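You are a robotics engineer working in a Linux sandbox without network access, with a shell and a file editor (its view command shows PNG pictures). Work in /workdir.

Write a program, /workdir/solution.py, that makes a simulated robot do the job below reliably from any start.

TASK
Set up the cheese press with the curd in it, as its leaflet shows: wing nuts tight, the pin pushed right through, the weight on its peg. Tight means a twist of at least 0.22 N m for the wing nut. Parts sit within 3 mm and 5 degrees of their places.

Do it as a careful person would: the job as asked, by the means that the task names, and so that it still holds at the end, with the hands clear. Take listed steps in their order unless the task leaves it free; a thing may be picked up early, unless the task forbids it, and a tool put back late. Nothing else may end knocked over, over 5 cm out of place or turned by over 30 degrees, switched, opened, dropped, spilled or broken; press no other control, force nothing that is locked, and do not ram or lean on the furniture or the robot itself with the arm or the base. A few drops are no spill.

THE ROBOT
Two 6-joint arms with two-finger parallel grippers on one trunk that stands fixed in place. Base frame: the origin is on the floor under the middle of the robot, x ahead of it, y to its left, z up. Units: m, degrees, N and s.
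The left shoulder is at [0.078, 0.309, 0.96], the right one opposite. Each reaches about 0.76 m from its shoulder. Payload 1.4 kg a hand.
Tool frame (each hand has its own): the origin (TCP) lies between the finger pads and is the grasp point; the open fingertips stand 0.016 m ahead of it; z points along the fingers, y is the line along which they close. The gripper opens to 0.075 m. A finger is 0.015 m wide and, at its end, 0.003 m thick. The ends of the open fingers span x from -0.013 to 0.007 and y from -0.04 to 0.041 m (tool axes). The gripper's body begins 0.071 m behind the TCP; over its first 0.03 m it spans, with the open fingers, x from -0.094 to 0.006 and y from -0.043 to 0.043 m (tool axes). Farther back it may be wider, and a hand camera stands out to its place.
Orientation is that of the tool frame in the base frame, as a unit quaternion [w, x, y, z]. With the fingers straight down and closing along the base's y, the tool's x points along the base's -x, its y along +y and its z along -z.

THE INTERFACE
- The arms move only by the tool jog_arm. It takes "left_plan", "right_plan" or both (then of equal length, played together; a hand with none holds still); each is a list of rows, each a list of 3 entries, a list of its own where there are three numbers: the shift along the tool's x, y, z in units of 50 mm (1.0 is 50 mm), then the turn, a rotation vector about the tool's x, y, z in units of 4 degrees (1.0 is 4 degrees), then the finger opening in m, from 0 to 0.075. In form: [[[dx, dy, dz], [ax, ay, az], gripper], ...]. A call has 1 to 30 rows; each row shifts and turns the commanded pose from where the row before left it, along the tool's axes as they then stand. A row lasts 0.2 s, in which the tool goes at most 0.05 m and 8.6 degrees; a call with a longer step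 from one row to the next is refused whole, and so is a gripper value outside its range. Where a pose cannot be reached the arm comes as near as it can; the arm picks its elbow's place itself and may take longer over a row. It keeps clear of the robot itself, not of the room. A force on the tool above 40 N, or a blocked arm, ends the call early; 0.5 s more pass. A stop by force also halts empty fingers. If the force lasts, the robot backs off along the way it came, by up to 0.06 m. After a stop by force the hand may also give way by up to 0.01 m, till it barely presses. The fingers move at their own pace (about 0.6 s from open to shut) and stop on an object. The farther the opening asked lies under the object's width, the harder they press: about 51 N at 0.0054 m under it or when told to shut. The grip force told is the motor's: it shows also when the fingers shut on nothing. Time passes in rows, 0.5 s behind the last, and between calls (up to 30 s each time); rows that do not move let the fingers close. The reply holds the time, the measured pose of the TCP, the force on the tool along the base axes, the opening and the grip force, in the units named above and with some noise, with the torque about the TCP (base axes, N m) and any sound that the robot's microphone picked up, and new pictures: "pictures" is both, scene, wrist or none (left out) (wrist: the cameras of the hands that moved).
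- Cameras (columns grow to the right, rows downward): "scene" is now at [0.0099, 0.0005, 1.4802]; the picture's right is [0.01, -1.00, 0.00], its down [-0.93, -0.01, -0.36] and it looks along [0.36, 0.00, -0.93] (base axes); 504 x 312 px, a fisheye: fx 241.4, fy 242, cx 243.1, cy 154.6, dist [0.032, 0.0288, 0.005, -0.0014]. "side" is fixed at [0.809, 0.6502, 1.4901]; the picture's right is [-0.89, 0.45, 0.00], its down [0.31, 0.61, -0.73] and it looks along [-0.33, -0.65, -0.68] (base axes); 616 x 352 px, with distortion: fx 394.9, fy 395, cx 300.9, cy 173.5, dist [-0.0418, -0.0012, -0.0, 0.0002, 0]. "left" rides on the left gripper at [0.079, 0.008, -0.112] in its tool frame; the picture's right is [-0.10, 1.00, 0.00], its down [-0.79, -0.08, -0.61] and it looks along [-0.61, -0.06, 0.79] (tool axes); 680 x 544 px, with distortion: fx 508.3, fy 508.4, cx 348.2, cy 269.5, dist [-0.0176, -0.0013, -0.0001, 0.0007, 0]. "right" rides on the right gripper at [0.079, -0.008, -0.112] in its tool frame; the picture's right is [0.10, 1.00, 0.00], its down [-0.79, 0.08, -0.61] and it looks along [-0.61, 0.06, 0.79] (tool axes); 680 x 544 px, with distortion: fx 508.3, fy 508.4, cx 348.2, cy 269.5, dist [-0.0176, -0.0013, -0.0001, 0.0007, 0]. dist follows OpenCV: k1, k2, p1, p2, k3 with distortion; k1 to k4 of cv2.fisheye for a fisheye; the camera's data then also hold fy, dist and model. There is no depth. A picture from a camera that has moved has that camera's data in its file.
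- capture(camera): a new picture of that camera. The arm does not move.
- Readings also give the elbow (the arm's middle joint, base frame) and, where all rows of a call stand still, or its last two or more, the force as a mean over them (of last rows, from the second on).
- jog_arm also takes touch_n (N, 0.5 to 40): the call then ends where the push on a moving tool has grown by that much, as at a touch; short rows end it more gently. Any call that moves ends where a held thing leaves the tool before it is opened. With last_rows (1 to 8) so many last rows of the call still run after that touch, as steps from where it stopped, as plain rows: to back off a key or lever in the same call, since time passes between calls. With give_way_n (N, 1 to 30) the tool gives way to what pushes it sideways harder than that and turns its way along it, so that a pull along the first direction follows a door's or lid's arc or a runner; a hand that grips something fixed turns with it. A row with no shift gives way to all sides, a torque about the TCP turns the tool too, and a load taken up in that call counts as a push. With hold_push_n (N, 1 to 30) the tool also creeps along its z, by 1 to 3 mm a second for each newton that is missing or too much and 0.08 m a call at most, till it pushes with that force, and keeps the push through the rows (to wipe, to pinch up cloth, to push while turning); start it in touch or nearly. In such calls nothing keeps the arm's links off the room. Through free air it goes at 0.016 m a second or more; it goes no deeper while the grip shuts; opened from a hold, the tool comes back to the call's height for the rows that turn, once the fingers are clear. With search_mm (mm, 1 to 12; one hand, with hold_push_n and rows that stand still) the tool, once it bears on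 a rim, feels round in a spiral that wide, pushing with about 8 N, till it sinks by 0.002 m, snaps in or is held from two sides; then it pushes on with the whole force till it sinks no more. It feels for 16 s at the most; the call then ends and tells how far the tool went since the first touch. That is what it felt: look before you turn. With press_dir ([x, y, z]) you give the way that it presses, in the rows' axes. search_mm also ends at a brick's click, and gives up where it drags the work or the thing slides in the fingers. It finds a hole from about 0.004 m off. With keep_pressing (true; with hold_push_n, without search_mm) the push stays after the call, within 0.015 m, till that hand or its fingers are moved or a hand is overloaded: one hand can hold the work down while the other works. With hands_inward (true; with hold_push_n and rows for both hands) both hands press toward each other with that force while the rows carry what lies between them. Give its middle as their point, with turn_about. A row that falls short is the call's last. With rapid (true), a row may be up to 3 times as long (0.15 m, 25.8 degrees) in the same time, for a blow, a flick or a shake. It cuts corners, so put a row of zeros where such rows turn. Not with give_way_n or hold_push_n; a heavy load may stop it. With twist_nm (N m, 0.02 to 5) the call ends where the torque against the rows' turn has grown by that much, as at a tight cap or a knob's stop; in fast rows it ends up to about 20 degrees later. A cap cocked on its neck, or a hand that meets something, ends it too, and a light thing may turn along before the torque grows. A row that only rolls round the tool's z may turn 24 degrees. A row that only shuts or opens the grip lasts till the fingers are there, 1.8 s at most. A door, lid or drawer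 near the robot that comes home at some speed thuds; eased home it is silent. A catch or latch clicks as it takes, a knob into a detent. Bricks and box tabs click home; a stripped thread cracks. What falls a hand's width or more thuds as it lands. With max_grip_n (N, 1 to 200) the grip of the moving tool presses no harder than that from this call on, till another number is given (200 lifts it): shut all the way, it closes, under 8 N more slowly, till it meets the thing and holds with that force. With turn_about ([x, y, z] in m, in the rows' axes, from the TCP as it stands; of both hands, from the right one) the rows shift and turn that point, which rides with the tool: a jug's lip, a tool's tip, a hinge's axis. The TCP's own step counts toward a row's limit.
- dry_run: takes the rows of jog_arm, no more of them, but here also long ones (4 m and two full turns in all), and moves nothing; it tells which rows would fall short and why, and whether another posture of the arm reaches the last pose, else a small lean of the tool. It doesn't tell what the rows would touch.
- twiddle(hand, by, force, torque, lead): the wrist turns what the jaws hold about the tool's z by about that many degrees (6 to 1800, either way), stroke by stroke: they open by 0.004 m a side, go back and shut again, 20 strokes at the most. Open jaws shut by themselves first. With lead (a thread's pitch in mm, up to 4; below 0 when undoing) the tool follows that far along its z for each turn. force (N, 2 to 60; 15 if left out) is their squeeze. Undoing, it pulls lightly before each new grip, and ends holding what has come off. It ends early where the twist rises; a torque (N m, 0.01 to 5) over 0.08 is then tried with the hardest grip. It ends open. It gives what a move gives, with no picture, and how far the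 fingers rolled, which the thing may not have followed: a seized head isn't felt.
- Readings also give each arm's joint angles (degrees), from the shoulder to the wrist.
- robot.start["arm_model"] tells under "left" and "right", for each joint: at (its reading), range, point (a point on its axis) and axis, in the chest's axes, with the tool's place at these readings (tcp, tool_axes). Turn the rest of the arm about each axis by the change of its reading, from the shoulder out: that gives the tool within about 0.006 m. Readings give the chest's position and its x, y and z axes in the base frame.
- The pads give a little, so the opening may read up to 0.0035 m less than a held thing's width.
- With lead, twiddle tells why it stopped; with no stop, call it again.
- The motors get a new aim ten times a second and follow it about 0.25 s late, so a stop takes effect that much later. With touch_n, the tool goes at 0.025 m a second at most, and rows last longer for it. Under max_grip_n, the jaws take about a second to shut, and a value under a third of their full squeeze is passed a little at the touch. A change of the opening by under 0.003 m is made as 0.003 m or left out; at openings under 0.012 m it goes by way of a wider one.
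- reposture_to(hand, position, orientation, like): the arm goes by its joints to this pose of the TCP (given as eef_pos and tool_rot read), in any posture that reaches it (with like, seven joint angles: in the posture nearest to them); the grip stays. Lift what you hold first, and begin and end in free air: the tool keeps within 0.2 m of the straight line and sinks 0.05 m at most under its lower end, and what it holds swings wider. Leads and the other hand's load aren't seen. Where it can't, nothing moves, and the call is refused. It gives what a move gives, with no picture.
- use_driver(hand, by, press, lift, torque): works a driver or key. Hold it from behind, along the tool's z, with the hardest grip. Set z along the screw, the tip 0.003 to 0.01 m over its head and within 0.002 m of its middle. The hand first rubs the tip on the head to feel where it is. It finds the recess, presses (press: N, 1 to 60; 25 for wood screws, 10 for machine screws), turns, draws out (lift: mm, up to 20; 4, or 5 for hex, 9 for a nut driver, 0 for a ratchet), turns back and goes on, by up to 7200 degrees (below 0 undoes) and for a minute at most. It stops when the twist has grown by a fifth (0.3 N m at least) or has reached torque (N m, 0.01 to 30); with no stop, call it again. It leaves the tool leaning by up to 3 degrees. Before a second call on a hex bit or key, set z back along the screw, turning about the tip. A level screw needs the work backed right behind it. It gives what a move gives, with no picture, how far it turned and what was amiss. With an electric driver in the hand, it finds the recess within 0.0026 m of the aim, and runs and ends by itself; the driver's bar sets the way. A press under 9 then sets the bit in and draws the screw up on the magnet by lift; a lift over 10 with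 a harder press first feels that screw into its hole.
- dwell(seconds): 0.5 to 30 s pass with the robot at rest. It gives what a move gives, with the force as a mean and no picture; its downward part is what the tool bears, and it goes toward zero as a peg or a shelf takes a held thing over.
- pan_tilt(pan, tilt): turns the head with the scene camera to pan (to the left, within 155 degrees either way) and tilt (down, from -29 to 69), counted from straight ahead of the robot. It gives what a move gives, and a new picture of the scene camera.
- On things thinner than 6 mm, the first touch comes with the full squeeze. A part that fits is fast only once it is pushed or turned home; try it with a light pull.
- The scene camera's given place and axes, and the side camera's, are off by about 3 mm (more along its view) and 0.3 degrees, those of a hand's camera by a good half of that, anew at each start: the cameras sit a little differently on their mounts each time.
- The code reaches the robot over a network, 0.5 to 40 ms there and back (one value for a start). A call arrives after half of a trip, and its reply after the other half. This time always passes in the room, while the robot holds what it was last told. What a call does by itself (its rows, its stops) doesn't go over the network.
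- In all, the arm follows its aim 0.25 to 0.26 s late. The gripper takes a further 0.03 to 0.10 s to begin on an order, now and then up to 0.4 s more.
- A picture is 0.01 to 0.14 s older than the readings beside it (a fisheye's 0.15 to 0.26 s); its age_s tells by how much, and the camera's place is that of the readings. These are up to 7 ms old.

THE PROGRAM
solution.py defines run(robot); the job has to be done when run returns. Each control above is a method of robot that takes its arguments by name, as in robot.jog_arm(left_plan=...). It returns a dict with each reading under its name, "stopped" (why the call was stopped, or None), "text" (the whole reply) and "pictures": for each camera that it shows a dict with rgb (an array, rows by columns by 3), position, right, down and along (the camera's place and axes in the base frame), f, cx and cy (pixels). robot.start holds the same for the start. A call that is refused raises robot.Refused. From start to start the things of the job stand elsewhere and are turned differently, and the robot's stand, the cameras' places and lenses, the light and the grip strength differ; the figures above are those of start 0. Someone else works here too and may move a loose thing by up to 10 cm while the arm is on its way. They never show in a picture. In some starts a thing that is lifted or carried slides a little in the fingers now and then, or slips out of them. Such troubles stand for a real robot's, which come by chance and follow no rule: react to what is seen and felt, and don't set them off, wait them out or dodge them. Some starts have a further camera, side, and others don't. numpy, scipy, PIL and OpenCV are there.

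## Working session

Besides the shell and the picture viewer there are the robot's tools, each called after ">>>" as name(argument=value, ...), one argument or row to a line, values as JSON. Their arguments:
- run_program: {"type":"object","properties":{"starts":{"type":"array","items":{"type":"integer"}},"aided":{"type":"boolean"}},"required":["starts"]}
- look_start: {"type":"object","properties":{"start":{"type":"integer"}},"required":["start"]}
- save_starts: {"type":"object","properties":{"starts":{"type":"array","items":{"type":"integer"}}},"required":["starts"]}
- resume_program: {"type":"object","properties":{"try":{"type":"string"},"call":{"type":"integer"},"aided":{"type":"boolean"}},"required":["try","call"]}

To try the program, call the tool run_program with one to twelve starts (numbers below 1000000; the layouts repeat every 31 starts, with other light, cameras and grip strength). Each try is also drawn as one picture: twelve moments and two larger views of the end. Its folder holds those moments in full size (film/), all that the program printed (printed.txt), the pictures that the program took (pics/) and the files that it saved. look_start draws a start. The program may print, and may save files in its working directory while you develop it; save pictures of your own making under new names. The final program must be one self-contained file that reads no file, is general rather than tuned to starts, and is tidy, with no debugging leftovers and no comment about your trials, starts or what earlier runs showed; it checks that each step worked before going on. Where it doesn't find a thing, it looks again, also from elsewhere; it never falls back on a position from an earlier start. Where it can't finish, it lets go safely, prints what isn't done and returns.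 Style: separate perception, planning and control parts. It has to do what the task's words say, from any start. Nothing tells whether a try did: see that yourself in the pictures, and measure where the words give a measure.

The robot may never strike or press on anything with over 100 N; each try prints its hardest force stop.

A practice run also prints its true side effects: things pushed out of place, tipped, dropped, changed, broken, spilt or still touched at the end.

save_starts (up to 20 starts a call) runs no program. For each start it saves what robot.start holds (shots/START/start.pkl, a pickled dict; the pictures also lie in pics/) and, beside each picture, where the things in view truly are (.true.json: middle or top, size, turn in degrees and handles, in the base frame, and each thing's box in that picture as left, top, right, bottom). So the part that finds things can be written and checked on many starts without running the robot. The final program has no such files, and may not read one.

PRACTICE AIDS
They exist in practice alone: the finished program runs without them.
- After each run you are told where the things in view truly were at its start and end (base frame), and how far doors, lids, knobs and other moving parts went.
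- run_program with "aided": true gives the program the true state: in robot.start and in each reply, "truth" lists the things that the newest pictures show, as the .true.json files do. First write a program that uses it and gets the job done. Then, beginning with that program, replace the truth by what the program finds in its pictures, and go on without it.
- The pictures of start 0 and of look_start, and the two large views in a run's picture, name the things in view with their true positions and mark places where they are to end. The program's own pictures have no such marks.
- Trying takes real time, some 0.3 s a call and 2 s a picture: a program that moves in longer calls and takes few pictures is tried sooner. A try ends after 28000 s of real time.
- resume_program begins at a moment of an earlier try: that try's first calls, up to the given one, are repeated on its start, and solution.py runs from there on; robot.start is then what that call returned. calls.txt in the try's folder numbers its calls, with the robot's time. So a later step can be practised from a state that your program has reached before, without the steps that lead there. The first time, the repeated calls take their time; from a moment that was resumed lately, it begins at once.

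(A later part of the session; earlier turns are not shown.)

```bash
cd /workdir; export OMP_NUM_THREADS=1 OPENBLAS_NUM_THREADS=1; cat > tmp/t20.py <<'E'
import sys; sys.path.insert(0,'/workdir/dev')
from hlib import *
np.set_printoptions(precision=1,suppress=True,linewidth=170)
job,_,_=undump('/workdir/runs/070_start147/ck_272.1_4dish.pkl')
h,sc=job.hands,job.scene; t=sc.all('mould')[0]; seat=seats()[1]
take,goal=Mover(sc,h.parked(),t).plan(goal_of(seat,sc.all('dish')[0].pose()))
arm=h.arms[take.hand]; print(take.hand,take.cost, 'now',arm.joints()/DEG, h.arms['left'].joints()/DEG)
q=arm.reaching(t.pose()@take.take@shift(-Z*BACK)); print(q/DEG)
sp=Space(sc,take.hand,h.parked(),close=[t]); pr=hand_probes(WIDE_OPEN)
st=sp.route(h.PARK,q,pr); print(np.array(st)/DEG)
last=h.PARK
for s in st:
    for j in np.linspace(last,s,9)[1:]:
        print(j/DEG, arm.chain.tool(j)[:3,3]/MM, sp.room(j[None],pr)/MM, (q-j)[:3]/DEG)
    last=s
E
python tmp/t20.py; ls runs/070_start147/pics | sed -n '1,400p' | awk -F_ '$1>=150 && $1<=170' | head
```

```text
Traceback (most recent call last):
  File "/workdir/tmp/t20.py", line 6, in <module>
    take,goal=Mover(sc,h.parked(),t).plan(goal_of(seat,sc.all('dish')[0].pose()))
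              ~~~~~~~~~~~~~~~~~~~~~~~~~~~^^^^^^^^^^^^^^^^^^^^^^^^^^^^^^^^^^^^^^^^
  File "/workdir/dev/hlib.py", line 3518, in g
    if s: say(s)
          ~~~^^^
  File "/workdir/dev/hlib.py", line 3458, in say
    with open('log.txt', 'a') as f: _print(f'{now():.0f}', *a, file=f)
                                              ~~~^^
  File "/workdir/dev/hlib.py", line 3455, in now
    def now(): return _S['job'].rig.reading['t']
                      ~~^^^^^^^
KeyError: 'job'
```

```bash
cd /workdir; export OMP_NUM_THREADS=1 OPENBLAS_NUM_THREADS=1; sed -i 's/^np.set_print/import hlib; hlib.say=lambda *a: None\nnp.set_print/' tmp/t20.py; python tmp/t20.py; ls runs/070_start147/pics | head -3; ls runs/070_start147/pics | wc -l
```

```text
right 0.7300995526916534 now [-28.   22.7 106.9  57.2  66.7   4.1] [  63.2   62.3   47.1   60.2  100.7 -112. ]
[38.6 43.7 81.8 25.7 93.6  7.9]
[[38.6 43.7 81.8 25.7 93.6  7.9]]
[-14.4   9.   96.   68.8  90.5   1. ] [ 342.6 -377.1  976.3] [40.] [ 53.   34.8 -14.2]
[-6.9 13.9 93.9 62.7 90.9  2. ] [ 385.5 -343.5  959.1] [40.] [ 45.4  29.8 -12.2]
[ 0.7 18.9 91.9 56.5 91.4  3. ] [ 422.9 -300.   940.7] [40.] [ 37.9  24.8 -10.2]
[ 8.3 23.9 89.9 50.3 91.8  3.9] [ 452.6 -247.7  921. ] [40.] [30.3 19.9 -8.1]
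[15.9 28.8 87.8 44.2 92.3  4.9] [ 472.9 -188.   900.3] [40.] [22.7 14.9 -6.1]
[23.4 33.8 85.8 38.  92.7  5.9] [ 482.2 -123.   878.5] [40.] [15.1  9.9 -4.1]
[31.  38.8 83.8 31.9 93.2  6.9] [479.6 -54.8 855.8] [40.] [ 7.6  5.  -2. ]
[38.6 43.7 81.8 25.7 93.6  7.9] [464.4  14.2 832.2] [40.] [0. 0. 0.]
000_left.json
000_left.png
000_right.json
1282
```

```bash
cd /workdir; export OMP_NUM_THREADS=1 OPENBLAS_NUM_THREADS=1; python - <<'E'
import glob,re
for f in sorted(glob.glob('runs/0[5-7]*/log.txt')):
    L=open(f).read().split('\n'); cur=None; out=[]
    for l in L:
        if m:=re.match(r'\d+ plan (\w+) \w+ pinch (\d+) cost (\S+) tilt (\d+)',l):
            cur=f'p{m[2]} c{m[3]} t{m[4]}' if m[1]=='lever' and int(m[2])>10 else None
        elif cur and (m:=re.match(r'\d+ +grip \w+ gap (\S+)',l)):
            out.append(f'{cur} gap {m[1]}'); cur=None
    if out: print(f[5:-8],' | '.join(out))
E
HAND=1 S=450 N=4 AT="[97,0,35]" python dev/hv.py 070_start153 392:30 399:30 408:30 408:w
```

```text
051_start62 p42 c9.7 t21 gap 13.1
051_start64 p42 c12.3 t20 gap 13.3
051_start72 p25 c14.4 t47 gap 0.0 | p25 c12.8 t47 gap 6.6
051_start86 p16 c11.1 t23 gap 6.7
052_start65 p16 c11.4 t30 gap 6.7
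052_start69 p17 c12.1 t45 gap 6.5 | p42 c12.1 t20 gap 13.3
052_start70 p13 c20.7 t45 gap 13.0 | p52 c47.6 t32 gap 21.0
052_start83 p52 c28.5 t13 gap 0.0 | p52 c27.9 t13 gap 21.1 | p17 c15.5 t30 gap 6.5
052_start90 p80 c47.6 t25 gap 21.4 | p18 c19.0 t45 gap 6.5
055_start107 p21 c15.5 t46 gap 6.4
055_start108 p16 c10.5 t30 gap 6.6
055_start109 p16 c11.8 t34 gap 6.6
055_start81 p25 c13.7 t45 gap 6.4
055_start82 p20 c10.8 t32 gap 6.9
055_start88 p17 c11.1 t35 gap 6.5
058_start102 p17 c13.8 t46 gap 6.7
058_start112 p17 c13.4 t46 gap 6.6
058_start115 p16 c11.5 t30 gap 6.6
058_start120 p17 c10.9 t40 gap 6.6
058_start142 p17 c12.4 t45 gap 6.7
058_start92 p16 c12.8 t30 gap 6.5
058_start98 p16 c10.7 t30 gap 6.5
062_start91 p40 c53.2 t58 gap 0.0
065_start29 p18 c25.0 t45 gap 6.6
069_start112 p25 c13.6 t46 gap 6.6 | p15 c10.1 t0 gap 6.6
070_start124 p16 c9.8 t30 gap 6.5
070_start126 p42 c12.1 t20 gap 13.5
070_start132 p11 c17.7 t15 gap 13.0
070_start134 p17 c13.2 t46 gap 6.4
070_start145 p52 c30.8 t13 gap 0.0 | p52 c32.4 t20 gap 21.5 | p18 c18.9 t45 gap 6.7
070_start148 p16 c10.7 t23 gap 6.6
070_start149 p16 c10.0 t30 gap 6.5
070_start152 p25 c14.4 t45 gap 6.5
070_start153 p40 c16.1 t60 gap 0.0 | p40 c18.9 t61 gap 0.0 | p40 c18.0 t60 gap 0.0 | p40 c16.1 t60 gap 0.0
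```

View /workdir/tmp/a.png

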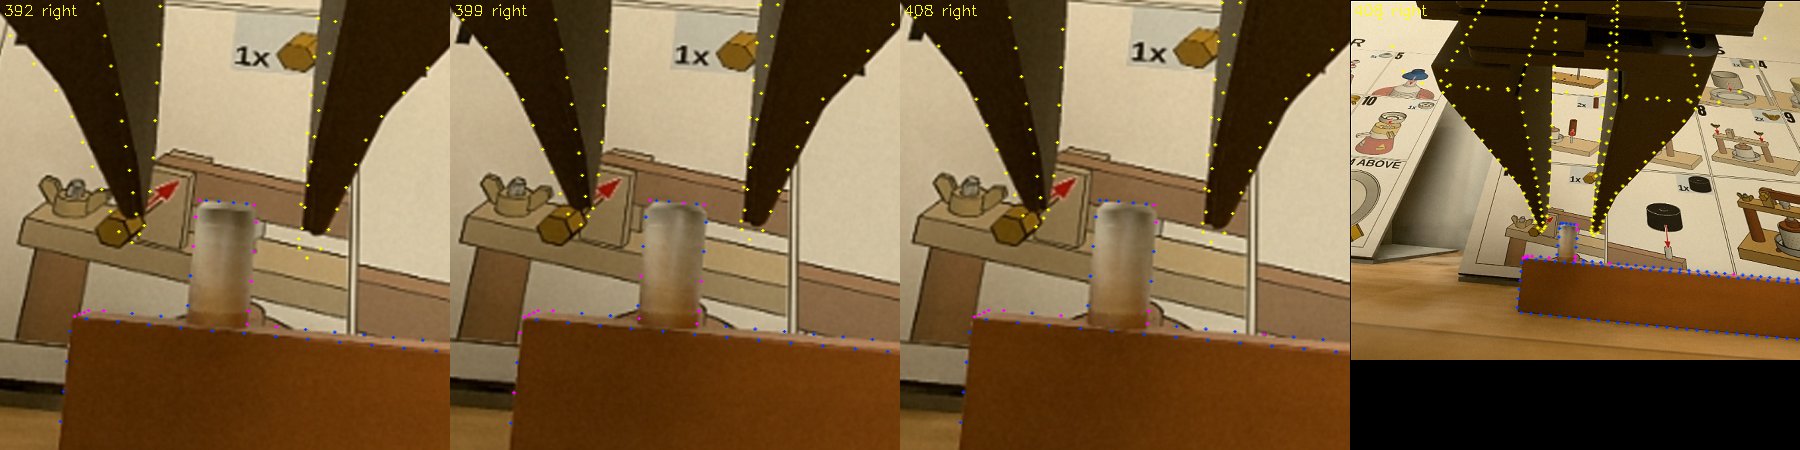

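```bash
cd /workdir; export OMP_NUM_THREADS=1 OPENBLAS_NUM_THREADS=1; python - <<'E'
import sys; sys.path.insert(0,'dev')
from ed import *
sub('52','np.arange(0, 360, 15)[:, None] * DEG) @ first','np.arange(0, 360, 1 if pitch else 15)[:, None] * DEG) @ first')
E
./build.sh dev/harness.py dev/x_run.py; ls runs/070_start153/ck* runs/058_start122/ck*13* runs/062_start*/ck* ; cat > tmp/t21.py <<'E'
import sys; sys.path.insert(0,'/workdir/dev')
from hlib import *
import hlib; hlib.say=lambda *a: None
np.set_printoptions(precision=1,suppress=True,linewidth=170)
def sc_of(f):
    d=undump(f)
    if len(d)==3: return d[0].scene, d[0].hands.parked()
    sc=d[0]; return sc,{h:Posture(l,Hands.PARK,0,WIDE_OPEN) for h,l in sc.limbs.items()}
if __name__=='__main__':
  for f in sys.argv[1:]:
    sc,post=sc_of(f); t=sc.all('lever')[0]; print(f,t.middle()/MM,'peg',carry(t.pose(),np.array([LEVER_PEG,0,31])*MM)/MM,'tilt',angle_between(t.pose()[:3,2],Z)/DEG, sc.limbs['right'].chain.foot/MM)
    sp=Space(sc,'right',post,[t],sc.things)
    for z,bite in ((31,3),(31,0.5),(31,-1.5),(34,0.5),(35,2)):
        row=[]
        for pitch in (45,48,51,54,57,60):
            best=np.inf
            for yaw in (0,-15,15,-30,30,-60,60):
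                p=Pinch((LEVER_PEG,0,z),rotation(Z*yaw*DEG)@X,8,bite,0,6,exact=False,lean=90,pitch=pitch)
                best=min(best,pick_costs(sp,t.pose()[None],p.takes,p.opening).min())
            row.append(best)
        print(z,bite,np.array(row))
E
python tmp/t21.py runs/070_start153/v392.pkl
```

```text
runs/058_start122/ck_2291.2_13plunger.pkl
runs/062_start122/ck_351.0_3reach.pkl
runs/062_start122/ck_89.9_1parts.pkl
runs/062_start122/ck_90.9_2base.pkl
runs/062_start29/ck_290.8_3reach.pkl
runs/062_start29/ck_93.1_1parts.pkl
runs/062_start29/ck_94.2_2base.pkl
runs/062_start60/ck_318.5_3reach.pkl
runs/062_start60/ck_88.5_1parts.pkl
runs/062_start60/ck_89.5_2base.pkl
runs/062_start91/ck_334.4_3reach.pkl
runs/062_start91/ck_89.5_1parts.pkl
runs/062_start91/ck_90.5_2base.pkl
runs/070_start153/ck_1018.5_10bridge.pkl
runs/070_start153/ck_1715.3_11nut.pkl
runs/070_start153/ck_2294.9_12nut.pkl
runs/070_start153/ck_2379.2_13plunger.pkl
runs/070_start153/ck_373.4_3reach.pkl
runs/070_start153/ck_508.1_4dish.pkl
runs/070_start153/ck_567.5_5mould.pkl
runs/070_start153/ck_659.2_6curd.pkl
runs/070_start153/ck_721.7_7follower.pkl
runs/070_start153/ck_806.2_8pillar.pkl
runs/070_start153/ck_888.1_9pillar.pkl
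runs/070_start153/ck_92.5_1parts.pkl
runs/070_start153/ck_93.5_2base.pkl
runs/070_start153/v392.pkl [ 724.5 -263.2  757.9] peg [ 727.  -166.3  770.4] tilt 1.0955291981978108 [  60.  -299.9  919.1]
31 3 [ inf  6.8  3.4  2.3  6.1 24.7]
31 0.5 [ inf  5.8  3.3  1.7  4.9 19.2]
31 -1.5 [ 8.8  5.   3.2  1.9  3.9 17. ]
34 0.5 [ inf  6.1  3.   1.8  3.1 12.5]
35 2 [ inf  6.8  3.2  1.7  3.  11.9]
```

```bash
cd /workdir; export OMP_NUM_THREADS=1 OPENBLAS_NUM_THREADS=1; python - <<'E'
import sys; sys.path.insert(0,'dev')
from ed import *
sub('52','np.arange(0, 360, 1 if pitch else 15)[:, None] * DEG) @ first','np.arange(0, 360, 7.5)[:, None] * DEG) @ first')
sub('52','[Pinch((LEVER_PEG, 0, z), X, 8, 2, 6, 6, exact=False) for z in (37, 40)]','[Pinch((LEVER_PEG, 0, z), X, 8, 2, z - 27, 6, exact=False) for z in (32, 35)]')
sub('80','''        """Goes round what is in the way."""
        probes, ends, detours = hand_probes(arm.opening or arm.gap, self.scene.held(arm.hand)), (arm.joints(), joints), []
''','''        """Goes round what is in the way, at a distance if there is room for that."""
        probes, ends, detours = hand_probes(arm.opening or arm.gap, self.scene.held(arm.hand)), (arm.joints(), joints), []
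        if stops := self.space(arm).route(*ends, probes, (0.028, 0.018)):
            return self.rig.travel(arm, stops)
''')
sub('80','''            if not self.holds(arm) or carry(thing.local(), thing.pivot)[2] > 0.006:
''','''            empty = arm.gap < take.pinch.width / 2 - 0.002
            if empty or not self.holds(arm) or carry(thing.local(), thing.pivot)[2] > 0.006:
''')
E
cat > dev/x_cnt.py <<'E'
_R = __import__('collections').Counter(); _route = Space.route
def route(sp, a, b, pr, margins=(0.018, 0.007), detours=()):
    t0 = os.times()[0]; r = _route(sp, a, b, pr, margins, detours)
    _R[margins[0], len(margins), len(r or [])] += 1; _R['t', margins[0]] += round(os.times()[0] - t0, 2); return r
Space.route = route; _run = run
def run(robot): _run(robot); say('!!', sorted((k, round(v)) for k, v in _R.items() if k[0] == 0.028)); say('!!', [(k, round(v)) for k, v in _R.items() if k[0] == 't'])
E
./build.sh dev/harness.py dev/x_run.py dev/x_cnt.py; time SHOW='!!,NO VIEW,plan,drag' LAY="0 29 8 28" tmp/two.sh dev/dry.py > tmp/f.txt; python tmp/ds.py tmp/f.txt | cut -c1-400; grep '!!\|---' tmp/f.txt
```

```text
0: 13 d1 briR5:8> levR16:10> pinR3:17> !! [((0.028, 2, 0), 2), ((0.028, 2, 1), 74), ((0.028, 2, 2), 65), ((0.028, 2, 3), 20)] !! [(('t', 0.028), 15), (('t', 0.018), 4)]
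29: 13 d6 disL3:11> nutR5:13 levR39:46> levR70:37> levR57:17> pinR6:32> !! [((0.028, 2, 0), 1), ((0.028, 2, 1), 104), ((0.028, 2, 2), 88), ((0.028, 2, 3), 23)] !! [(('t', 0.028), 14), (('t', 0.018), 3)]
8: 13 d2 disL3:9> briR7:8> nutR5:12 levR11:18> !! [((0.028, 2, 0), 1), ((0.028, 2, 1), 98), ((0.028, 2, 2), 82), ((0.028, 2, 3), 8)] !! [(('t', 0.028), 9), (('t', 0.018), 2)]
28: 13 d2 nutR7:12> levR48:54> levR48:56> levR18:19> pinR6:23> !! [((0.028, 2, 0), 3), ((0.028, 2, 1), 79), ((0.028, 2, 2), 78), ((0.028, 2, 3), 23), ((0 !! [(('t', 0.028), 16), (('t', 0.018), 5)]
!! [((0.028, 2, 0), 2), ((0.028, 2, 1), 74), ((0.028, 2, 2), 65), ((0.028, 2, 3), 20)]
!! [(('t', 0.028), 15), (('t', 0.018), 4)]
--- 0: t 1505 cpu 86 done 13
!! [((0.028, 2, 0), 1), ((0.028, 2, 1), 104), ((0.028, 2, 2), 88), ((0.028, 2, 3), 23)]
!! [(('t', 0.028), 14), (('t', 0.018), 3)]
--- 29: t 2411 cpu 255 done 13
!! [((0.028, 2, 0), 1), ((0.028, 2, 1), 98), ((0.028, 2, 2), 82), ((0.028, 2, 3), 8)]
!! [(('t', 0.028), 9), (('t', 0.018), 2)]
--- 8: t 1920 cpu 82 done 13
!! [((0.028, 2, 0), 3), ((0.028, 2, 1), 79), ((0.028, 2, 2), 78), ((0.028, 2, 3), 23), ((0.028, 2, 4), 1)]
!! [(('t', 0.028), 16), (('t', 0.018), 5)]
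--- 28: t 1905 cpu 240 done 13
real	5m48.923s
user	11m6.283s
sys	0m3.740s
```

```bash
cd /workdir; W=170 ./lg 070_start126 2560 2900 "stroke|stops so far|anchor" | tail -50; grep -n "plan pin" runs/070_start126/log.txt
```

```text
2572 v438 catch pin 0.23 moved [0.1 0. 0.1]
2572 v439 pin fit 0.19/0.21 lift 12.4/37 aside [-0.2 0. -1.3] tilt 0.3 inhand [0.8 0.8 -0.2][0.3 0.3 0.8] base [-0.5 1.8 0.1]
2584 v440 catch pin 0.68 moved [0.5 -2.3 -0.6]
2584 confirm pin True fit 0.49 local [-34.4 -26.4 50.1]
2598 v441 catch base 0.72 moved [-1.6 0.5 0.3]
2598 v442 catch pin 0.64 moved [1.1 -0.8 -1.5]
2598 confirm pin True fit 0.64 local [-33.8 -28.6 48.6]
2598 discover pin True views 2 fit 0.64 tint -0.12 local [-33.8 -28.6 48.6]
2598 round bridge right width 62.1 cost 0.6 tilt 30
2611 v443 catch base 0.69 moved [1.3 -2.4 -0.2]
2611 v444 catch bridge 0.66 moved [-0.9 -0.3 0.4]
2615 v445 catch bridge 0.70 moved [0.1 0.1 0.2]
2619 v446 catch bridge 0.68 moved [-0.2 0. 0.1]
2622 v447 catch bridge 0.71 moved [0. 0.1 0.]
2622 reach True miss [0.8 0.2 -1.9]
2628 closing 52.1 gap 53.2 force 3.9
2629 closing 48.1 gap 49.4 force 7.4
2631 closing 44.1 gap 48.9 force 29.7
2632 closing 40.1 gap 48.6 force 58.0
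2653 discover pin False views 2 fit 0.57 tint -0.16 local [-35. -15.5 50.4]
2659 discover pin False views 3 fit 0.56 tint -0.21 local [-35. -15.5 50.4]
2711 review weight [326 -423 764] 0.76
2762 review weight [326 -424 764] 0.75
2814 review weight [326 -424 764] 0.77
2814 !! While pushing through the pin: the pin is not to be seen <checks>install>fetch>find>.
2828 inspect base True at [402. 91.2 817.4] yaw 11.9 tilt 0.2
2840 confirm pin True fit 0.62 local [-35.3 -16.1 50.3]
2840 discover pin True views 2 fit 0.62 tint -0.28 local [-35.3 -16.1 50.3]
2846 == CK 15pin call 1476 cpu 672
2858 inspect weight True at [326.4 -423.4 764.1] yaw -0.0 tilt 0.0
2858 plan weight right pinch 0 cost 7.3 tilt 60
2866 v448 catch weight 0.71 moved [-0.1 -0.1 -0.5]
2868 v449 catch weight 0.73 moved [0.1 -0. 0.4]
2870 v450 catch weight 0.76 moved [-0.2 -0.2 -0.3]
2870 reach True miss [-0.3 -1.1 0.3]
2872 grip right gap 43.7 force 42.1
2875 v451 catch weight 0.64 moved [-1.4 -0.1 -0.4]
2880 v452 catch weight 0.60 moved [0.6 0.5 0.9]
2884 v453 weight fit 0.59/0.53 lift 40.7/16 aside [-2.2 -4.6 0.] tilt 1.9 inhand [0.9 0.4 -1.4][-0.1 -0.6 0.1] base [1.3 1.6 0.2]
2890 v454 weight fit 0.59/0.66 lift 41.0/16 aside [-1.7 -4.3 0.] tilt 1.9 inhand [0.3 0.4 -0.6][-0.1 -0.7 0.1] base [2. 1.9 0.2]
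2890 cross v454 weight fit 0.59/0.66 angle 45 from [-1.7 -4.3 41.] to [-2. -4.5 41.2] tool [0.8 -2.1 0.]
2894 v455 weight fit 0.64/0.68 lift 37.3/16 aside [3.5 -6.1 0.] tilt 3.2 inhand [-0.1 0.3 0.1][-0.1 -0.9 0.2] base [3.3 0.8 0.1]
2898 v456 weight fit 0.62/0.73 lift 23.7/16 aside [0.5 0. 0.] tilt 1.9 inhand [-0.3 0.3 0.5][-0.1 -0.8 0.1] base [3.7 1. -0.]
895:2336 plan pin right pinch 5 cost 15.5 tilt 0 -> stage
908:2385 plan pin right pinch 2 cost 7.9 tilt 15
```

```bash
cd /workdir; grep -n -A32 "def confirm" src/26_scene.py; grep -h "discover pin" runs/05[258]*/log.txt runs/070*/log.txt | awk '{print $4,$8,$10}' | sort -k2,2n | head -22 | tr '\n' ';'; echo; W=150 ./lg 070_start132 2300 2400 "stops so far|anchor" | tail -32
```

```text
198:    def confirm(self, thing, views):
199-        """False if the views show that a part does not sit in the press as is assumed; it then counts as loose."""
200-        self.follow(views, self.shifting(thing.parent) + [thing], self.press())
201-        for shifted in self.shifting(thing.parent):
202-            self.catch(shifted, views, self.press())
203-        seated, fit = (thing.local(), thing.error.spread, thing.parent, thing.pivot), self.fit(thing, views)
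204-        shown, play = extent(matches_of(views, [thing], self.things, 3)), thing.play()
205-        middle, axis = thing.middle(), thing.pose()[:3, 2]
206-        thing.assume(thing.local(), spread_of([2, 2, 4], 3), thing.parent)
207-        best = self.catch(thing, views, self.press())
208-        elsewhere = norm(thing.middle() - middle) > play or angle_between(thing.pose()[:3, 2], axis) > 5 * DEG
209-        if elsewhere and best > max(fit + 0.2, 0.5) or shown > 40 and (fit if elsewhere else best) < 0.22:
210-            thing.assume(thing.pose(), LOCATED)
211-            return False
212-        thing.assume(*seated)
213-        return True
214-
215-    def discover(self, thing, guesses, views):
216-        """Adds a part to the press if the views clearly show it near one of these poses on its host."""
217-        def fit_at(guess):
218-            thing.assume(guess, *seated)
219-            return self.fit(thing, views)
220-
221-        before, seated = self.things, (thing.error.spread, thing.parent, thing.pivot)
222-        self.things = self.besides(thing) + [thing]
223-        for shifted in self.shifting(thing.parent):
224-            self.catch(shifted, views, self.press())
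225-        fit_at(max(guesses, key=fit_at))
226-        middle, least_tint = thing.middle(), -1 if thing.shape.shiny else 0 if thing.shape.stuff == "red" else -0.3
227-        if (self.catch(thing, views, self.press()) > 0.4 and norm(thing.middle() - middle) < thing.play()
228-                and self.tint(thing, views) > least_tint and self.confirm(thing, views)):
229-            return True
230-        self.things = before
False 0.12 -0.18;False 0.15 -0.29;False 0.33 0.07;True 0.52 -0.01;True 0.53 0.16;False 0.56 -0.21;True 0.56 -0.05;True 0.56 -0.11;True 0.56 0.08;False 0.57 -0.16;True 0.57 0.00;True 0.58 -0.12;True 0.58 0.11;True 0.58 0.20;True 0.59 0.18;True 0.59 0.45;True 0.60 0.01;True 0.60 0.05;True 0.60 0.09;True 0.60 0.16;True 0.60 0.44;True 0.61 -0.20;
2314 stroke 11 miss [-0.4 -0.5 0.1]
2314 v355 lever fit 0.77/0.70 lift 28.8/22 aside [1.7 -0. 0.] tilt 8.3 inhand [-2.7 0.3 4.2][-0.9 -8. 0.5] base [-0.2 0.6 0.2]
2318 stroke 0 miss [1.3 0.7 3.8]
2320 haul miss [0.9 0.9 -1.8] tip [374. -11. 924.8]
2320 v356 lever fit 0.65/0.70 lift 21.9/22 aside [-0.2 -1. 0.] tilt 9.1 inhand [-2.4 0.3 3.9][-1. -10. 0.5] base [-0.7 0.7 0.2]
2331 v357 lever fit 0.64/0.62 lift 25.8/22 aside [4. -2.3 0.] tilt 10.6 inhand [-0.9 0.3 6.4][1. -10.4 0.1] base [0.1 0.4 0.2]
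2331 cross v357 lever fit 0.64/0.62 angle 42 from [4. -2.3 25.8] to [2.5 -3.2 26.8] tool [0.4 0.2 -0.2]
2336 stroke 15 miss [-0.8 1.1 0.3]
2336 v358 lever fit 0.70/0.57 lift 32.5/22 aside [-0. 0.5 0.] tilt 8.8 inhand [-1.4 0.3 5.6][0. -10.1 0.4] base [0.2 0.4 0.1]
2340 stroke 11 miss [0.1 -1. 0.4]
2340 v359 lever fit 0.68/0.64 lift 30.5/22 aside [-0.4 0.6 0.] tilt 6.9 inhand [-2.5 0.2 5.1][-0.9 -10.3 0.5] base [0.2 0.1 0.1]
2346 stroke 0 miss [1.4 -0.2 2.7]
2348 haul miss [0.8 0.9 -2.] tip [374.6 -11.5 925.3]
2348 v360 catch lever 0.65 moved [0. 0.1 -1.6]
2348 v361 lever fit 0.65/0.64 lift 17.2/22 aside [1.2 0.6 0.] tilt 11.0 inhand [-1.1 0.3 4.6][1. -10.4 0.2] base [-0.1 0.3 0.1]
2356 v362 lever fit 0.73/0.66 lift 4.3/22 aside [-1.7 -0.7 0.] tilt 4.0 inhand [-1.9 0.3 6.8][0.5 -14.3 0.] base [0.2 0.6 0.2]
2361 v363 catch lever 0.75 moved [-1.7 -10.7 -2.8]
2361 v364 lever fit 0.68/0.72 lift 25.1/22 aside [-5.5 5.2 0.] tilt 10.9 inhand [-0.8 -0. -0.3][-0.1 0. 0.] base [-0.4 0.5 0.2]
2366 stroke 15 miss [4.6 5.2 -0.1]
2366 v365 lever fit 0.67/0.72 lift 32.3/22 aside [-3.4 2.6 0.] tilt 11.3 inhand [0.4 0. -0.1][0.2 0.3 -0.1] base [0.3 1.6 0.3]
2371 stroke 11 miss [11. 13.4 5.2]
2371 v366 catch lever 0.77 moved [-0.5 -1.4 1.5]
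2371 v367 lever fit 0.70/0.73 lift 33.4/22 aside [-13.4 9.7 0.] tilt 12.6 inhand [1.1 0. -0.1][0.3 0.5 -0.1] base [0.2 1.5 0.2]
2375 stroke 11 miss [10.1 11.6 3.5]
2375 v368 lever fit 0.68/0.74 lift 32.6/22 aside [-13.1 8. 0.] tilt 12.1 inhand [0.3 0. -0.1][0.2 0.2 -0.1] base [0.4 1.7 0.3]
2379 stroke 11 miss [10.8 11.5 4.6]
2379 v369 lever fit 0.67/0.75 lift 33.0/22 aside [-12.2 9.2 0.] tilt 12.3 inhand [0.8 -0. -0.4][0.1 0.6 -0.2] base [0.3 1.3 0.2]
2384 stroke 11 miss [10.8 14.2 4.7]
2384 v370 lever fit 0.68/0.76 lift 33.7/22 aside [-15. 9.1 0.] tilt 12.6 inhand [1.2 0. 0.][0.2 0.5 -0.2] base [0.1 1.2 0.2]
2384 !! While fitting the lever: the right arm does not reach <insert>enter>stroke>reaching>.
2390 v371 catch lever 0.80 moved [0.2 1.2 -1.6]
2400 inspect base True at [382.8 34.2 817.5] yaw -96.3 tilt 0.1
```

```bash
cd /workdir; W=150 ./lg 070_start132 2560 2720 "stops so far|anchor" | head -40; W=150 ./lg 070_start132 2200 2305 "stops so far|anchor|stroke" | head -30
```

```text
2560 stroke 0 miss [-1.2 -0. 0.9]
2560 v392 catch pin 0.65 moved [0.2 0.1 -0.3]
2560 reach True miss [0.2 -0.7 -2.]
2562 grip left gap 17.4 force 15.0
2564 v393 catch pin 0.59 moved [1. 0.5 -0.8]
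2568 v394 catch pin 0.58 moved [0.4 0. -0.3]
2572 v395 pin fit 0.55/0.53 lift 53.0/37 aside [-2.5 0. -8.7] tilt 1.3 inhand [-2.1 -0.4 4.2][-1.1 -2.6 -2.2] base [-0.1 0.1 0.3]
2577 v396 catch base 0.72 moved [1.4 2. -0.2]
2577 v397 catch pin 0.58 moved [-1.7 0.3 1.]
2577 v398 pin fit 0.57/0.38 lift 57.0/37 aside [-2.3 0. -9.1] tilt 2.2 inhand [-0.5 -0.1 0.2][-0.8 0.6 -1.6] base [-0.3 0.7 0.3]
2577 cross v398 pin fit 0.57/0.38 angle 34 from [-2.3 -57. -9.1] to [-2.4 -55.9 -9.2] tool [0.6 -0.1 -0.3]
2582 stroke 18 miss [-3.8 1.9 -7.6]
2582 v399 pin fit 0.57/0.36 lift 51.8/37 aside [-1.2 0. -8.1] tilt 2.2 inhand [-0.5 0.1 0.4][0.2 0.7 0.3] base [0.7 0.2 0.2]
2589 stroke 14 miss [-0.7 0.4 -1.1]
2589 v400 pin fit 0.54/0.38 lift 44.9/37 aside [-0.5 0. -1.] tilt 0.3 inhand [-0.3 -0. 0.4][0.1 0.3 0.1] base [0.8 0.5 0.2]
2596 stroke 14 miss [-0.2 0.5 0.7]
2596 v401 pin fit 0.56/0.33 lift 44.2/37 aside [-0.5 0. 1.] tilt 0.1 inhand [-0.3 0. 0.5][0.2 0.2 0.2] base [1. 0.5 0.3]
2602 stroke 0 miss [-4.6 0.8 -4.6]
2602 v402 pin fit 0.54/0.45 lift 35.2/37 aside [-0.1 0. -1.6] tilt 2.3 inhand [0.4 0.1 0.][0.2 -2.8 0.3] base [1.1 0.4 0.3]
2615 v403 catch pin 0.23 moved [0.4 -0. 0.3]
2615 v404 pin fit 0.18/0.28 lift 26.7/37 aside [-0.2 0. 4.7] tilt 0.9 inhand [-1.2 -0.4 -1.][0.3 -1.8 0.1] base [0.2 0.2 0.2]
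2624 v405 catch pin 0.26 moved [0. 0.1 -0.2]
2624 v406 pin fit 0.20/0.30 lift 25.8/37 aside [-0.5 0. 5.7] tilt 2.9 inhand [-1. -0.4 0.2][0.1 -3.9 0.1] base [0.7 0.6 0.2]
2638 stroke 18 miss [1.4 -1. 0.2]
2638 v407 catch pin 0.21 moved [0.2 0.1 -0.2]
2638 !! While pushing through the pin: the pin is not where it should be <checks>install>insert_pin>start_pin>enter>measure>.
2649 v408 catch pin 0.15 moved [-0.8 -0.2 -1.]
2661 inspect base True at [382.7 34.3 817.6] yaw -96.2 tilt 0.2
2668 stroke 16 miss [-0.6 2.9 1.5]
2668 v409 pin fit 0.09 moved [0.1 0. 0.4]
2670 stroke 0 miss [3.5 -1.6 8.9]
2688 inspect pin True at [566. 285.8 758.1] yaw 98.3 tilt 90.0
2688 plan pin left pinch 2 cost 7.3 tilt 15
2693 v410 catch pin 0.67 moved [0.5 0.2 -0.2]
2696 stroke 28 miss [1. -1.8 0.5]
2696 v411 catch pin 0.71 moved [-0.2 -0.1 0.2]
2698 stroke 0 miss [-0.2 -0.1 0.5]
2698 v412 catch pin 0.71 moved [-0.1 -0.1 0.1]
2698 reach True miss [-0.4 -0.3 -0.6]
2701 grip left gap 17.4 force 14.7
2201 v331 catch lever 0.75 moved [-0.1 -0.9 0.]
2203 v332 catch lever 0.74 moved [0.2 -0.3 -0.3]
2203 reach True miss [0.6 1. -2.5]
2205 grip right gap 13.0 force 32.6
2207 v333 catch lever 0.69 moved [0.2 1.3 -19.7]
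2213 v334 lever fit 0.63 moved [0.5 3. 2.3]
2227 inspect lever True at [514.9 -262.4 769.] yaw -74.9 tilt 0.0
2227 plan lever right pinch 1 cost 3.4 tilt 15
2230 v335 catch lever 0.68 moved [0.6 -0.6 1.3]
2234 v336 catch lever 0.67 moved [-0.2 0.6 0.4]
2237 v337 catch lever 0.69 moved [-0.3 0.3 0.1]
2240 v338 catch lever 0.80 moved [2.1 -5.1 3.7]
2242 v339 catch lever 0.81 moved [-0. -0.5 -0.1]
2245 v340 catch lever 0.82 moved [-0.1 1.3 0.3]
2245 reach True miss [-0.2 1.4 -0.8]
2247 grip right gap 13.3 force 32.5
2249 v341 catch lever 0.71 moved [-0.5 0.3 -3.3]
2252 v342 catch lever 0.61 moved [0. 0. 0.4]
2258 v343 lever fit 0.55/0.65 lift 20.1/22 aside [22.7 7.9 0.] tilt 8.8 inhand [-3.4 0.3 6.6][-1.3 0.1 1.1] base [-0.9 2.1 0.1]
2268 v344 catch lever 0.64 moved [-0.4 0.7 3.8]
2268 v345 lever fit 0.67/0.52 lift 20.3/22 aside [23.6 7.3 0.] tilt 10.3 inhand [-4.2 0.2 3.1][-1.2 2. 0.9] base [-0.9 1.4 0.2]
2268 cross v345 lever fit 0.67/0.52 angle 48 from [23.6 7.3 20.3] to [23.1 7.3 20.1] tool [-0.3 0.5 -0.3]
2273 v346 catch lever 0.77 moved [0.6 -0.2 -2.2]
2273 v347 lever fit 0.77/0.68 lift 33.8/22 aside [-3.7 -3.1 0.] tilt 8.8 inhand [-1.9 0.3 6.9][1.1 -0.7 0.4] base [-0.5 0.2 -0.1]
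2278 v348 lever fit 0.77/0.70 lift 29.5/22 aside [0.9 -0.2 0.] tilt 7.0 inhand [-2.1 0.3 6.8][1. -0.6 0.3] base [-0.4 0. -0.]
2284 haul miss [1.4 1.6 -0.7] tip [373.6 -7.9 928.5]
2284 v349 lever fit 0.75/0.74 lift 20.0/22 aside [-2.2 -0.2 0.] tilt 9.1 inhand [-2.1 0.3 7.3][0.7 -1.5 0.4] base [-0.9 0.3 0.1]
2288 v350 lever fit 0.73/0.72 lift 14.8/22 aside [-1.5 0. 0.] tilt 6.0 inhand [-1.9 0.3 7.][0.7 -1.6 0.3] base [-0.6 0.1 -0.]
2293 v351 lever fit 0.71/0.74 lift 4.9/22 aside [-0.9 -1.3 0.] tilt 3.4 inhand [-2.1 -0.1 5.7][-1.3 -4.7 0.3] base [-0. 0.3 0.1]
2298 v352 lever fit 0.69/0.69 lift 3.2/22 aside [-2. -0.7 0.] tilt 2.5 inhand [-2. -0.1 4.6][-1.1 -6.7 0.2] base [-0.7 0.8 0.]
```

```bash
cd /workdir; python - <<'E'
import glob,re
for f in sorted(glob.glob('runs/070*/log.txt')+glob.glob('runs/058*/log.txt')):
    out=[]
    for l in open(f):
        if m:=re.match(r'\d+ +v\d+ lever fit \S+ lift (\S+)/22 aside \[\s*(\S+)\s+(\S+).*?tilt (\S+) inhand \[.*?\]\[\s*(\S+)\s+(\S+)',l):
            if float(m[1])<21.5 and abs(float(m[2]))<8: out.append(f'{m[1]}({m[2]},{m[3]};{m[6]})')
    print(f[5:-8],' '.join(out[-8:]))
E
export OMP_NUM_THREADS=1 OPENBLAS_NUM_THREADS=1; S=380 N=4 python dev/hv.py 070_start132 402:40 404:40 406:40 407:40
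```

```text
058_start102 17.1(0.8,0.1;0.2) 0.0(1.2,-0.7;1.)
058_start106 14.9(1.5,0.1;-2.3) 0.8(0.8,0.;-1.)
058_start110 21.2(0.9,-0.4;-6.2) 21.2(0.5,1.4;-6.3) 20.4(-0.6,-0.6;-6.2) 21.0(1.6,0.7;-6.4) 21.3(-0.8,-2.2;1.1) 20.2(2.7,0.3;4.7) 16.6(3.4,0.3;4.8) -0.1(-1.1,0.1;4.8)
058_start112 12.1(7.3,1.2;0.5) 13.1(5.4,0.9;0.8) 21.0(1.1,-0.6;0.6) 21.1(2.,-2.9;0.3) 13.0(3.4,1.2;-0.5) 1.1(0.4,0.4;-1.)
058_start115 15.7(1.5,0.5;0.) 0.5(-0.4,-0.;0.4)
058_start120 18.6(3.3,0.5;-0.2) 16.3(2.1,0.3;-0.4) 0.0(-2.2,0.3;-0.4)
058_start122 
058_start142 17.2(1.,-0.4;0.5) -0.1(-0.6,0.2;0.6)
058_start92 14.9(1.3,-0.4;1.1) 0.3(0.2,-0.2;1.3)
058_start98 16.6(2.9,-0.1;0.) 2.4(0.,0.4;-0.3) 0.5(-0.,-0.2;-0.1)
070_start124 17.8(0.4,0.8;-2.1) 1.5(-1.7,-0.4;-3.3) -0.0(-0.5,1.;-3.4)
070_start126 19.2(-1.1,0.7;-0.7) 14.7(1.1,0.3;-0.6) 0.0(0.3,-0.2;-0.)
070_start132 3.2(-2.,-0.7;-6.7) 3.5(-4.,-1.;-8.8) 17.2(1.2,0.6;-10.4) 4.3(-1.7,-0.7;-14.3) 19.7(1.3,0.;0.1) 18.6(0.6,-0.2;-0.3) 17.0(2.9,-0.2;-0.3) 0.7(0.9,-0.7;-0.9)
070_start134 19.6(0.9,-0.5;-0.8) 13.8(0.2,0.5;-1.5) 0.1(-0.2,0.5;-1.8)
070_start145 19.1(-0.4,0.4;2.2) 15.5(1.5,-0.1;2.1) -0.6(1.8,-0.7;2.)
070_start147 18.3(-1.5,0.4;0.2) 11.1(-1.2,-0.2;0.4) -0.3(-1.3,-0.8;1.3)
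070_start148 19.2(-2.4,0.2;-0.4) 10.9(-2.4,0.6;-0.3) 2.2(-1.9,-0.6;1.5) 0.7(0.4,0.2;3.1)
070_start149 19.9(-0.5,-0.2;-5.4) 17.4(1.6,-0.1;-5.7) 0.8(0.9,-0.5;-5.9)
070_start152 17.1(-0.7,-0.8;-0.4) 6.6(-2.9,-0.3;-5.) 1.0(-0.3,-0.2;-6.5)
070_start153 
```

View /workdir/tmp/a.png

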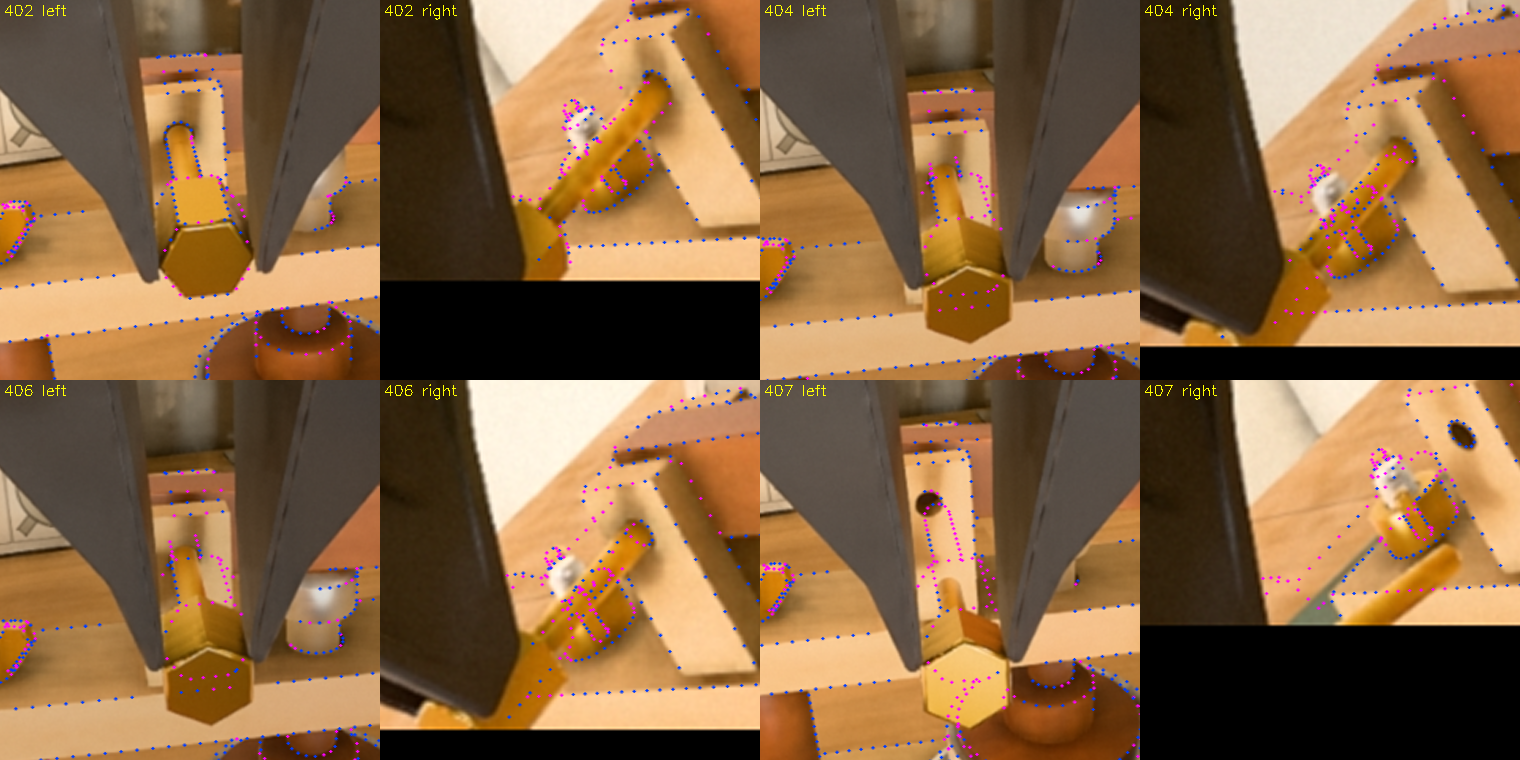

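```bash
cd /workdir; python - <<'E'
import glob,re
for f in sorted(glob.glob('runs/070*/log.txt')+glob.glob('runs/05[58]*/log.txt')):
    out=[];cur=None;fits=[]
    for l in open(f):
        if m:=re.match(r'\d+ plan (\w+) \w+ pinch (\d+) cost (\S+) tilt (\d+)$',l):
            cur=f'p{m[2]}' if m[1]=='pin' else None
        elif cur and (m:=re.match(r'\d+ +grip \w+ gap (\S+)',l)): out.append(f'|{cur} g{m[1]}'); cur=None
        if m:=re.match(r'\d+ +v(\d+) pin fit 0\.(\d)\S+ lift (\S+)/37',l):
            if float(m[3])<38: out.append(m[2]); last=m[1]
    if out: print(f[5:-8],''.join(o if len(o)==1 else f' {o} ' for o in out),last)
E
cat src/20_frames.py | sed -n 1,166p | grep -n -A14 "def assume\|def recentre\|def play"; grep -n -A36 "def catch" src/26_scene.py
```

```text
055_start104  |p2 g17.3 6551122212222 443
055_start105  |p2 g17.4 4430000121 434
055_start107  |p2 g17.5 333044322 506
055_start108  |p2 g17.5 66656656565555655555 493
055_start109  |p1 g17.4 543004444454444 419
055_start81  |p2 g17.4 5546 520
055_start82  |p2 g17.5  |p2 g17.4 522222322554444454 428
055_start88  |p2 g17.5 633332222222212 440
058_start102  |p1 g17.8 53333322232222222222 462
058_start106  |p2 g17.3 55540044323322222 461
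058_start110  |p2 g17.3 434400055544555555544 473
058_start112  |p2 g17.5 555555555 538
058_start115  |p1 g17.5 4310000221122 451
058_start120  |p2 g17.4 56653323333222222 421
058_start142  |p1 g17.4 4330044333232 439
058_start92  |p2 g17.3 66550067665 445
058_start98  |p2 g17.4 44555554554 389
070_start124  |p2 g17.3 5533222211 396
070_start126  |p2 g17.5 4443044211 439
070_start132  |p2 g17.4 512 |p2 g17.4 522222211111 446
070_start134  |p2 g17.4 666656656 379
070_start145  |p2 g17.4 4432001220000 414
070_start147  |p1 g17.6 5650005544433 403
070_start148  |p2 g17.4 3330011211 389
070_start149  |p2 g17.4 445004333311 385
070_start152  |p2 g17.4 655006656 416
46:    def assume(self, guess, spread, parent=None, pivot=(0, 0, 0)):
47-        self.guess, self.error, self.parent, self.pivot = guess, Error(spread), parent, np.array(pivot, float)
48-
49:    def recentre(self):
50-        """Takes the present pose as the guess for further fits."""
51-        self.assume(self.local(), self.error.spread, self.parent, self.pivot)
52-
53-    def local(self):
54-        return self.stepped(self.error.value)
55-
56-    def stepped(self, steps):
57-        return shift(steps[..., :3]) @ turn(steps[..., 3:], carry(self.guess, self.pivot)) @ self.guess
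58-
59-    def carrier(self, postures):
60-        return postures[self.parent] if self.parent in HANDS else self.parent
61-
62-    def pose(self, postures=None):
63-        parent = self.carrier(postures)
--
80:    def assume(self, guess, spread, parent=None, pivot=None):
81-        self.shape = self.shape if parent in HANDS else SHAPES[self.kind]
82-        super().assume(guess, spread, parent, self.shape.middle if pivot is None else pivot)
83-
84-    def middle(self, postures=None):
85-        return carry(self.pose(postures), self.shape.middle)
86-
87-    def topples(self):
88-        return self.kind in ("pillar", "plunger") and not self.parent and abs(self.guess[2, 2]) > 0.9
89-
90:    def play(self):
91-        """How far from its place a seated part may be seen."""
92-        return 0.0025 + 1.5 * self.error.spread[:3].max()
93-
94-
95-class Limb:
96-    """How an arm's true joint angles, its stand and its camera's mount differ from what is read.
97-
98-    The readings are about right for the fingertips at a usual working place, so a joint's offset
99-    turns the hand there without shifting it.
100-    """
101-
102-    PLAY = np.array([0.15, 0.05, 0, 0.03, 0.1, 0.1]) * DEG
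103-    SAG = np.array([0, 0.13, 0, 0.16, 0.16, 0]) * DEG
104-    SLACK = np.array([0, 0, 0, 0.12, 0.2, 0]) * DEG
155:    def catch(self, thing, views, seen=None):
156-        """Fits a thing that may be well off its guess, and tells its fit; a far leap has to fit clearly better."""
157-        def fit_from(start, reaches):
158-            errors.set(start)
159-            self.follow(views, [thing], seen, reaches)
160-            tried.extend([start, errors.values()])
161-            matches, leap = matches_of(views, group, self.things, 3), norm(off_by(errors.values(), tried[0]))
162-            return support(matches) - leap * (0.008 + 0.5 / (extent(matches) + 1)), support(matches), leap, tried[-1]
163-
164-        def off_by(values, others):
165-            return (values - others)[..., :6] / spread
166-
167-        hands = {frame.parent for frame in (thing, *(view.camera for view in views))}
168-        errors = Errors([thing.error] + [views[-1].postures[hand].error for hand in HANDS if hand in hands])
169-        group, spread, tried = self.group(thing), thing.error.spread, []
170-        score, fit, leap, best = fit_from(errors.values(), (8, 4, 3))
171-        thing.error.spread = 4 * spread
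172-        for count, enough in enumerate(np.linspace(0.68 if thing.kind == "base" else 0.76, 0.52, 14)):
173-            if fit < enough:
174-                errors.set(best)
175-                thing.error.value = thing.error.value + 2 * spread * self.rng.normal(size=6) * (count % 3 > 0)
176-                for start in leaps(matches_of(views, group, self.things, 50), errors, self.rng, score - 0.08):
177-                    if norm(off_by(np.array(tried), start)).min() > 0.7 and (found := fit_from(start, (6, 3)))[0] > score + 0.03:
178-                        score, fit, leap, best = found
179-        errors.set(best)
180-        thing.error.spread = spread
181-        if leap > 2:
182-            thing.recentre()
183-        self.follow(views, [thing], seen, [3])
184-        return self.fit(thing, views)
185-
186-    def fit(self, thing, views):
187-        """The share of the thing's edges that the views bear out."""
188-        return support(matches_of(views, self.group(thing), self.things, 3))
189-
190-    def tint(self, thing, views):
191-        """How well the colours in the views speak for the thing."""
```

```bash
cd /workdir; export OMP_NUM_THREADS=1 OPENBLAS_NUM_THREADS=1; cat > tmp/t22.py <<'E'
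import sys; sys.path.insert(0,'/workdir/dev')
from hlib import *
import hlib,re; hlib.say=lambda *a: None; hlib.dump=lambda *a: None
np.set_printoptions(precision=1,suppress=True,linewidth=170)
import lib
for f in sorted(glob.glob('/workdir/runs/070*/log.txt')):
    vs=[m[1] for l in open(f) if (m:=re.match(r'\d+ +v(\d+) pin fit 0\.(\d)\S+ lift (\S+)/37',l)) and float(m[3])<38]
    out=[];done=False
    for n in vs:
        sc,views,free,seen,_r=undump(f[:-7]+f'v{int(n):03d}.pkl'); pin=sc.all('pin')[0]
        if pin.parent not in HANDS: continue
        gap=views[0].postures[pin.parent].gap; out.append('%.1f'%(gap/MM))
        if gap<0.0162 and not done:
            done=True; a=pin.local(); own=[v for v in views if v.camera.parent==pin.parent]; f0=sc.fit(pin,own)
            pin.assume(a@turn(Z*30*DEG),spread_of([3,0.7,3],[0.6,3,0.6]),pin.parent,pin.pivot)
            hlib._S['job']=None
            try: sc.catch(pin,views,sc.press()+[pin])
            except Exception as e: print(repr(e))
            out.append('<%.2f>%.2f %s %s>'%(f0,sc.fit(pin,own),(carry(pin.local(),Z*0.012)-carry(a,Z*0.012))/MM,rotation_vector(pin.local()@inverse(a@turn(Z*30*DEG)))/DEG))
    print(f[-16:-8],*out)
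E
cd tmp; python t22.py
```

```text
(no output)
```

```bash
cd /workdir/tmp; export OMP_NUM_THREADS=1 OPENBLAS_NUM_THREADS=1; sed -i 's/^import lib/import builtins; print=builtins.print/' t22.py; python t22.py; ls /workdir/runs/070_start124 | grep -c '^v'; grep -n "^def print\|^_print\|^import\|glob" ../dev/harness.py | head
```

```text
start124 17.3 17.3 15.0 <0.32>0.46 [-0.4 -0.3 -0. ] [ 0.1  0.3 -0.6]> 15.0 15.0 15.0 15.0 15.0 15.0 15.0
start126 17.5 17.5 17.3 17.3 17.3 17.3 17.3 15.4 <0.33>0.50 [ 0.1 -1.1  0.4] [-0.8 -5.1 -1.6]> 15.4 15.4
start132 17.4 14.9 <0.18>0.61 [6.1 0.2 6.2] [-0.4 -1.3  1. ]> 14.9 17.4 15.2 15.2 15.2 15.2 14.9 14.9 14.9 14.9 14.9 14.9 14.9
start134 17.4 17.4 17.4 17.4 17.4 17.4 17.2 17.4 17.4
start145 17.1 16.8 15.4 <0.47>0.56 [ 0.3 -0.1 -0.6] [-0.2  0.9 -0.1]> 15.4 15.4 15.4 15.4 15.4 15.4 15.4 15.4 15.4 15.4
start147 17.6 17.6 17.6 17.6 17.6 17.6 17.6 17.6 17.6 17.6 17.6 17.6 17.6
start148 17.4 17.4 17.4 17.2 15.4 <0.27>0.56 [-5.7 -0.2 11.2] [-3.  -5.8 -0.6]> 15.4 15.4 15.4 15.4 15.4
start149 17.4 17.4 17.4 17.4 17.4 17.4 17.4 17.4 17.4 17.2 17.2 17.2
start152 17.4 17.4 17.4 17.4 17.4 17.4 17.4 17.4 17.4
start153
415
4:import pickle, sys, types, os, time, glob, io
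6:_G = globals(); _PIN = dict(PINCHES, N=NUT_PINCHES, L=LEVELLING_PINCHES)
31:_print = print
35:def print(*a, **k): say('!!', *a) if 'job' in _S and not k else _print(*a, **k)
56:    found = sorted((abs(float(os.path.basename(p).split('_')[1]) - t) > 0.2, -os.path.getmtime(p), p) for p in glob.glob(f'/workdir/runs/*_start{start}*/ck_*.pkl'))
113:import traceback as _tb
```

```bash
cd /workdir/tmp; export OMP_NUM_THREADS=1 OPENBLAS_NUM_THREADS=1; python - <<'E'
s=open('t22.py').read()
s=s.replace("a=pin.local(); own","a=prev; own").replace("    print(f[-16:-8],*out)","        prev=pin.local() if not done else prev\n    print(f[-16:-8],*[o for o in out if '<' in o])\nviz.sheet(ims,5)")
s=s.replace("import builtins;","import viz; ims=[]\nimport builtins;").replace("[3,0.7,3],[0.6,3,0.6]","[2,0.7,2],[0.6,2,0.6]")
s=s.replace("            out.append('<","            ims+=[viz.overlay(v,[pin],sc.things,pin.middle(v.postures),0.04,320,label=f[-11:-8]) for v in views]\n            out.append('<")
open('t22.py','w').write(s)
E
python t22.py
```

```text
start124 <0.32>0.47 [ 1.53 -0.18  2.39] [ 0.13 -1.96  0.13]>
start126 <0.33>0.50 [ 0.43 -0.93  1.37] [-1.14 -5.79 -0.72]>
start132 <0.18>0.62 [ 4.69 -0.35  5.24] [-0.24 -0.33  0.83]>
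start134
start145 <0.47>0.55 [ 0.5  -0.74 -0.31] [-0.47 -0.29 -1.03]>
start147
start148 <0.27>0.51 [-0.84 -0.31  6.2 ] [-0.49 -1.82 -1.11]>
start149
start152
start153
```

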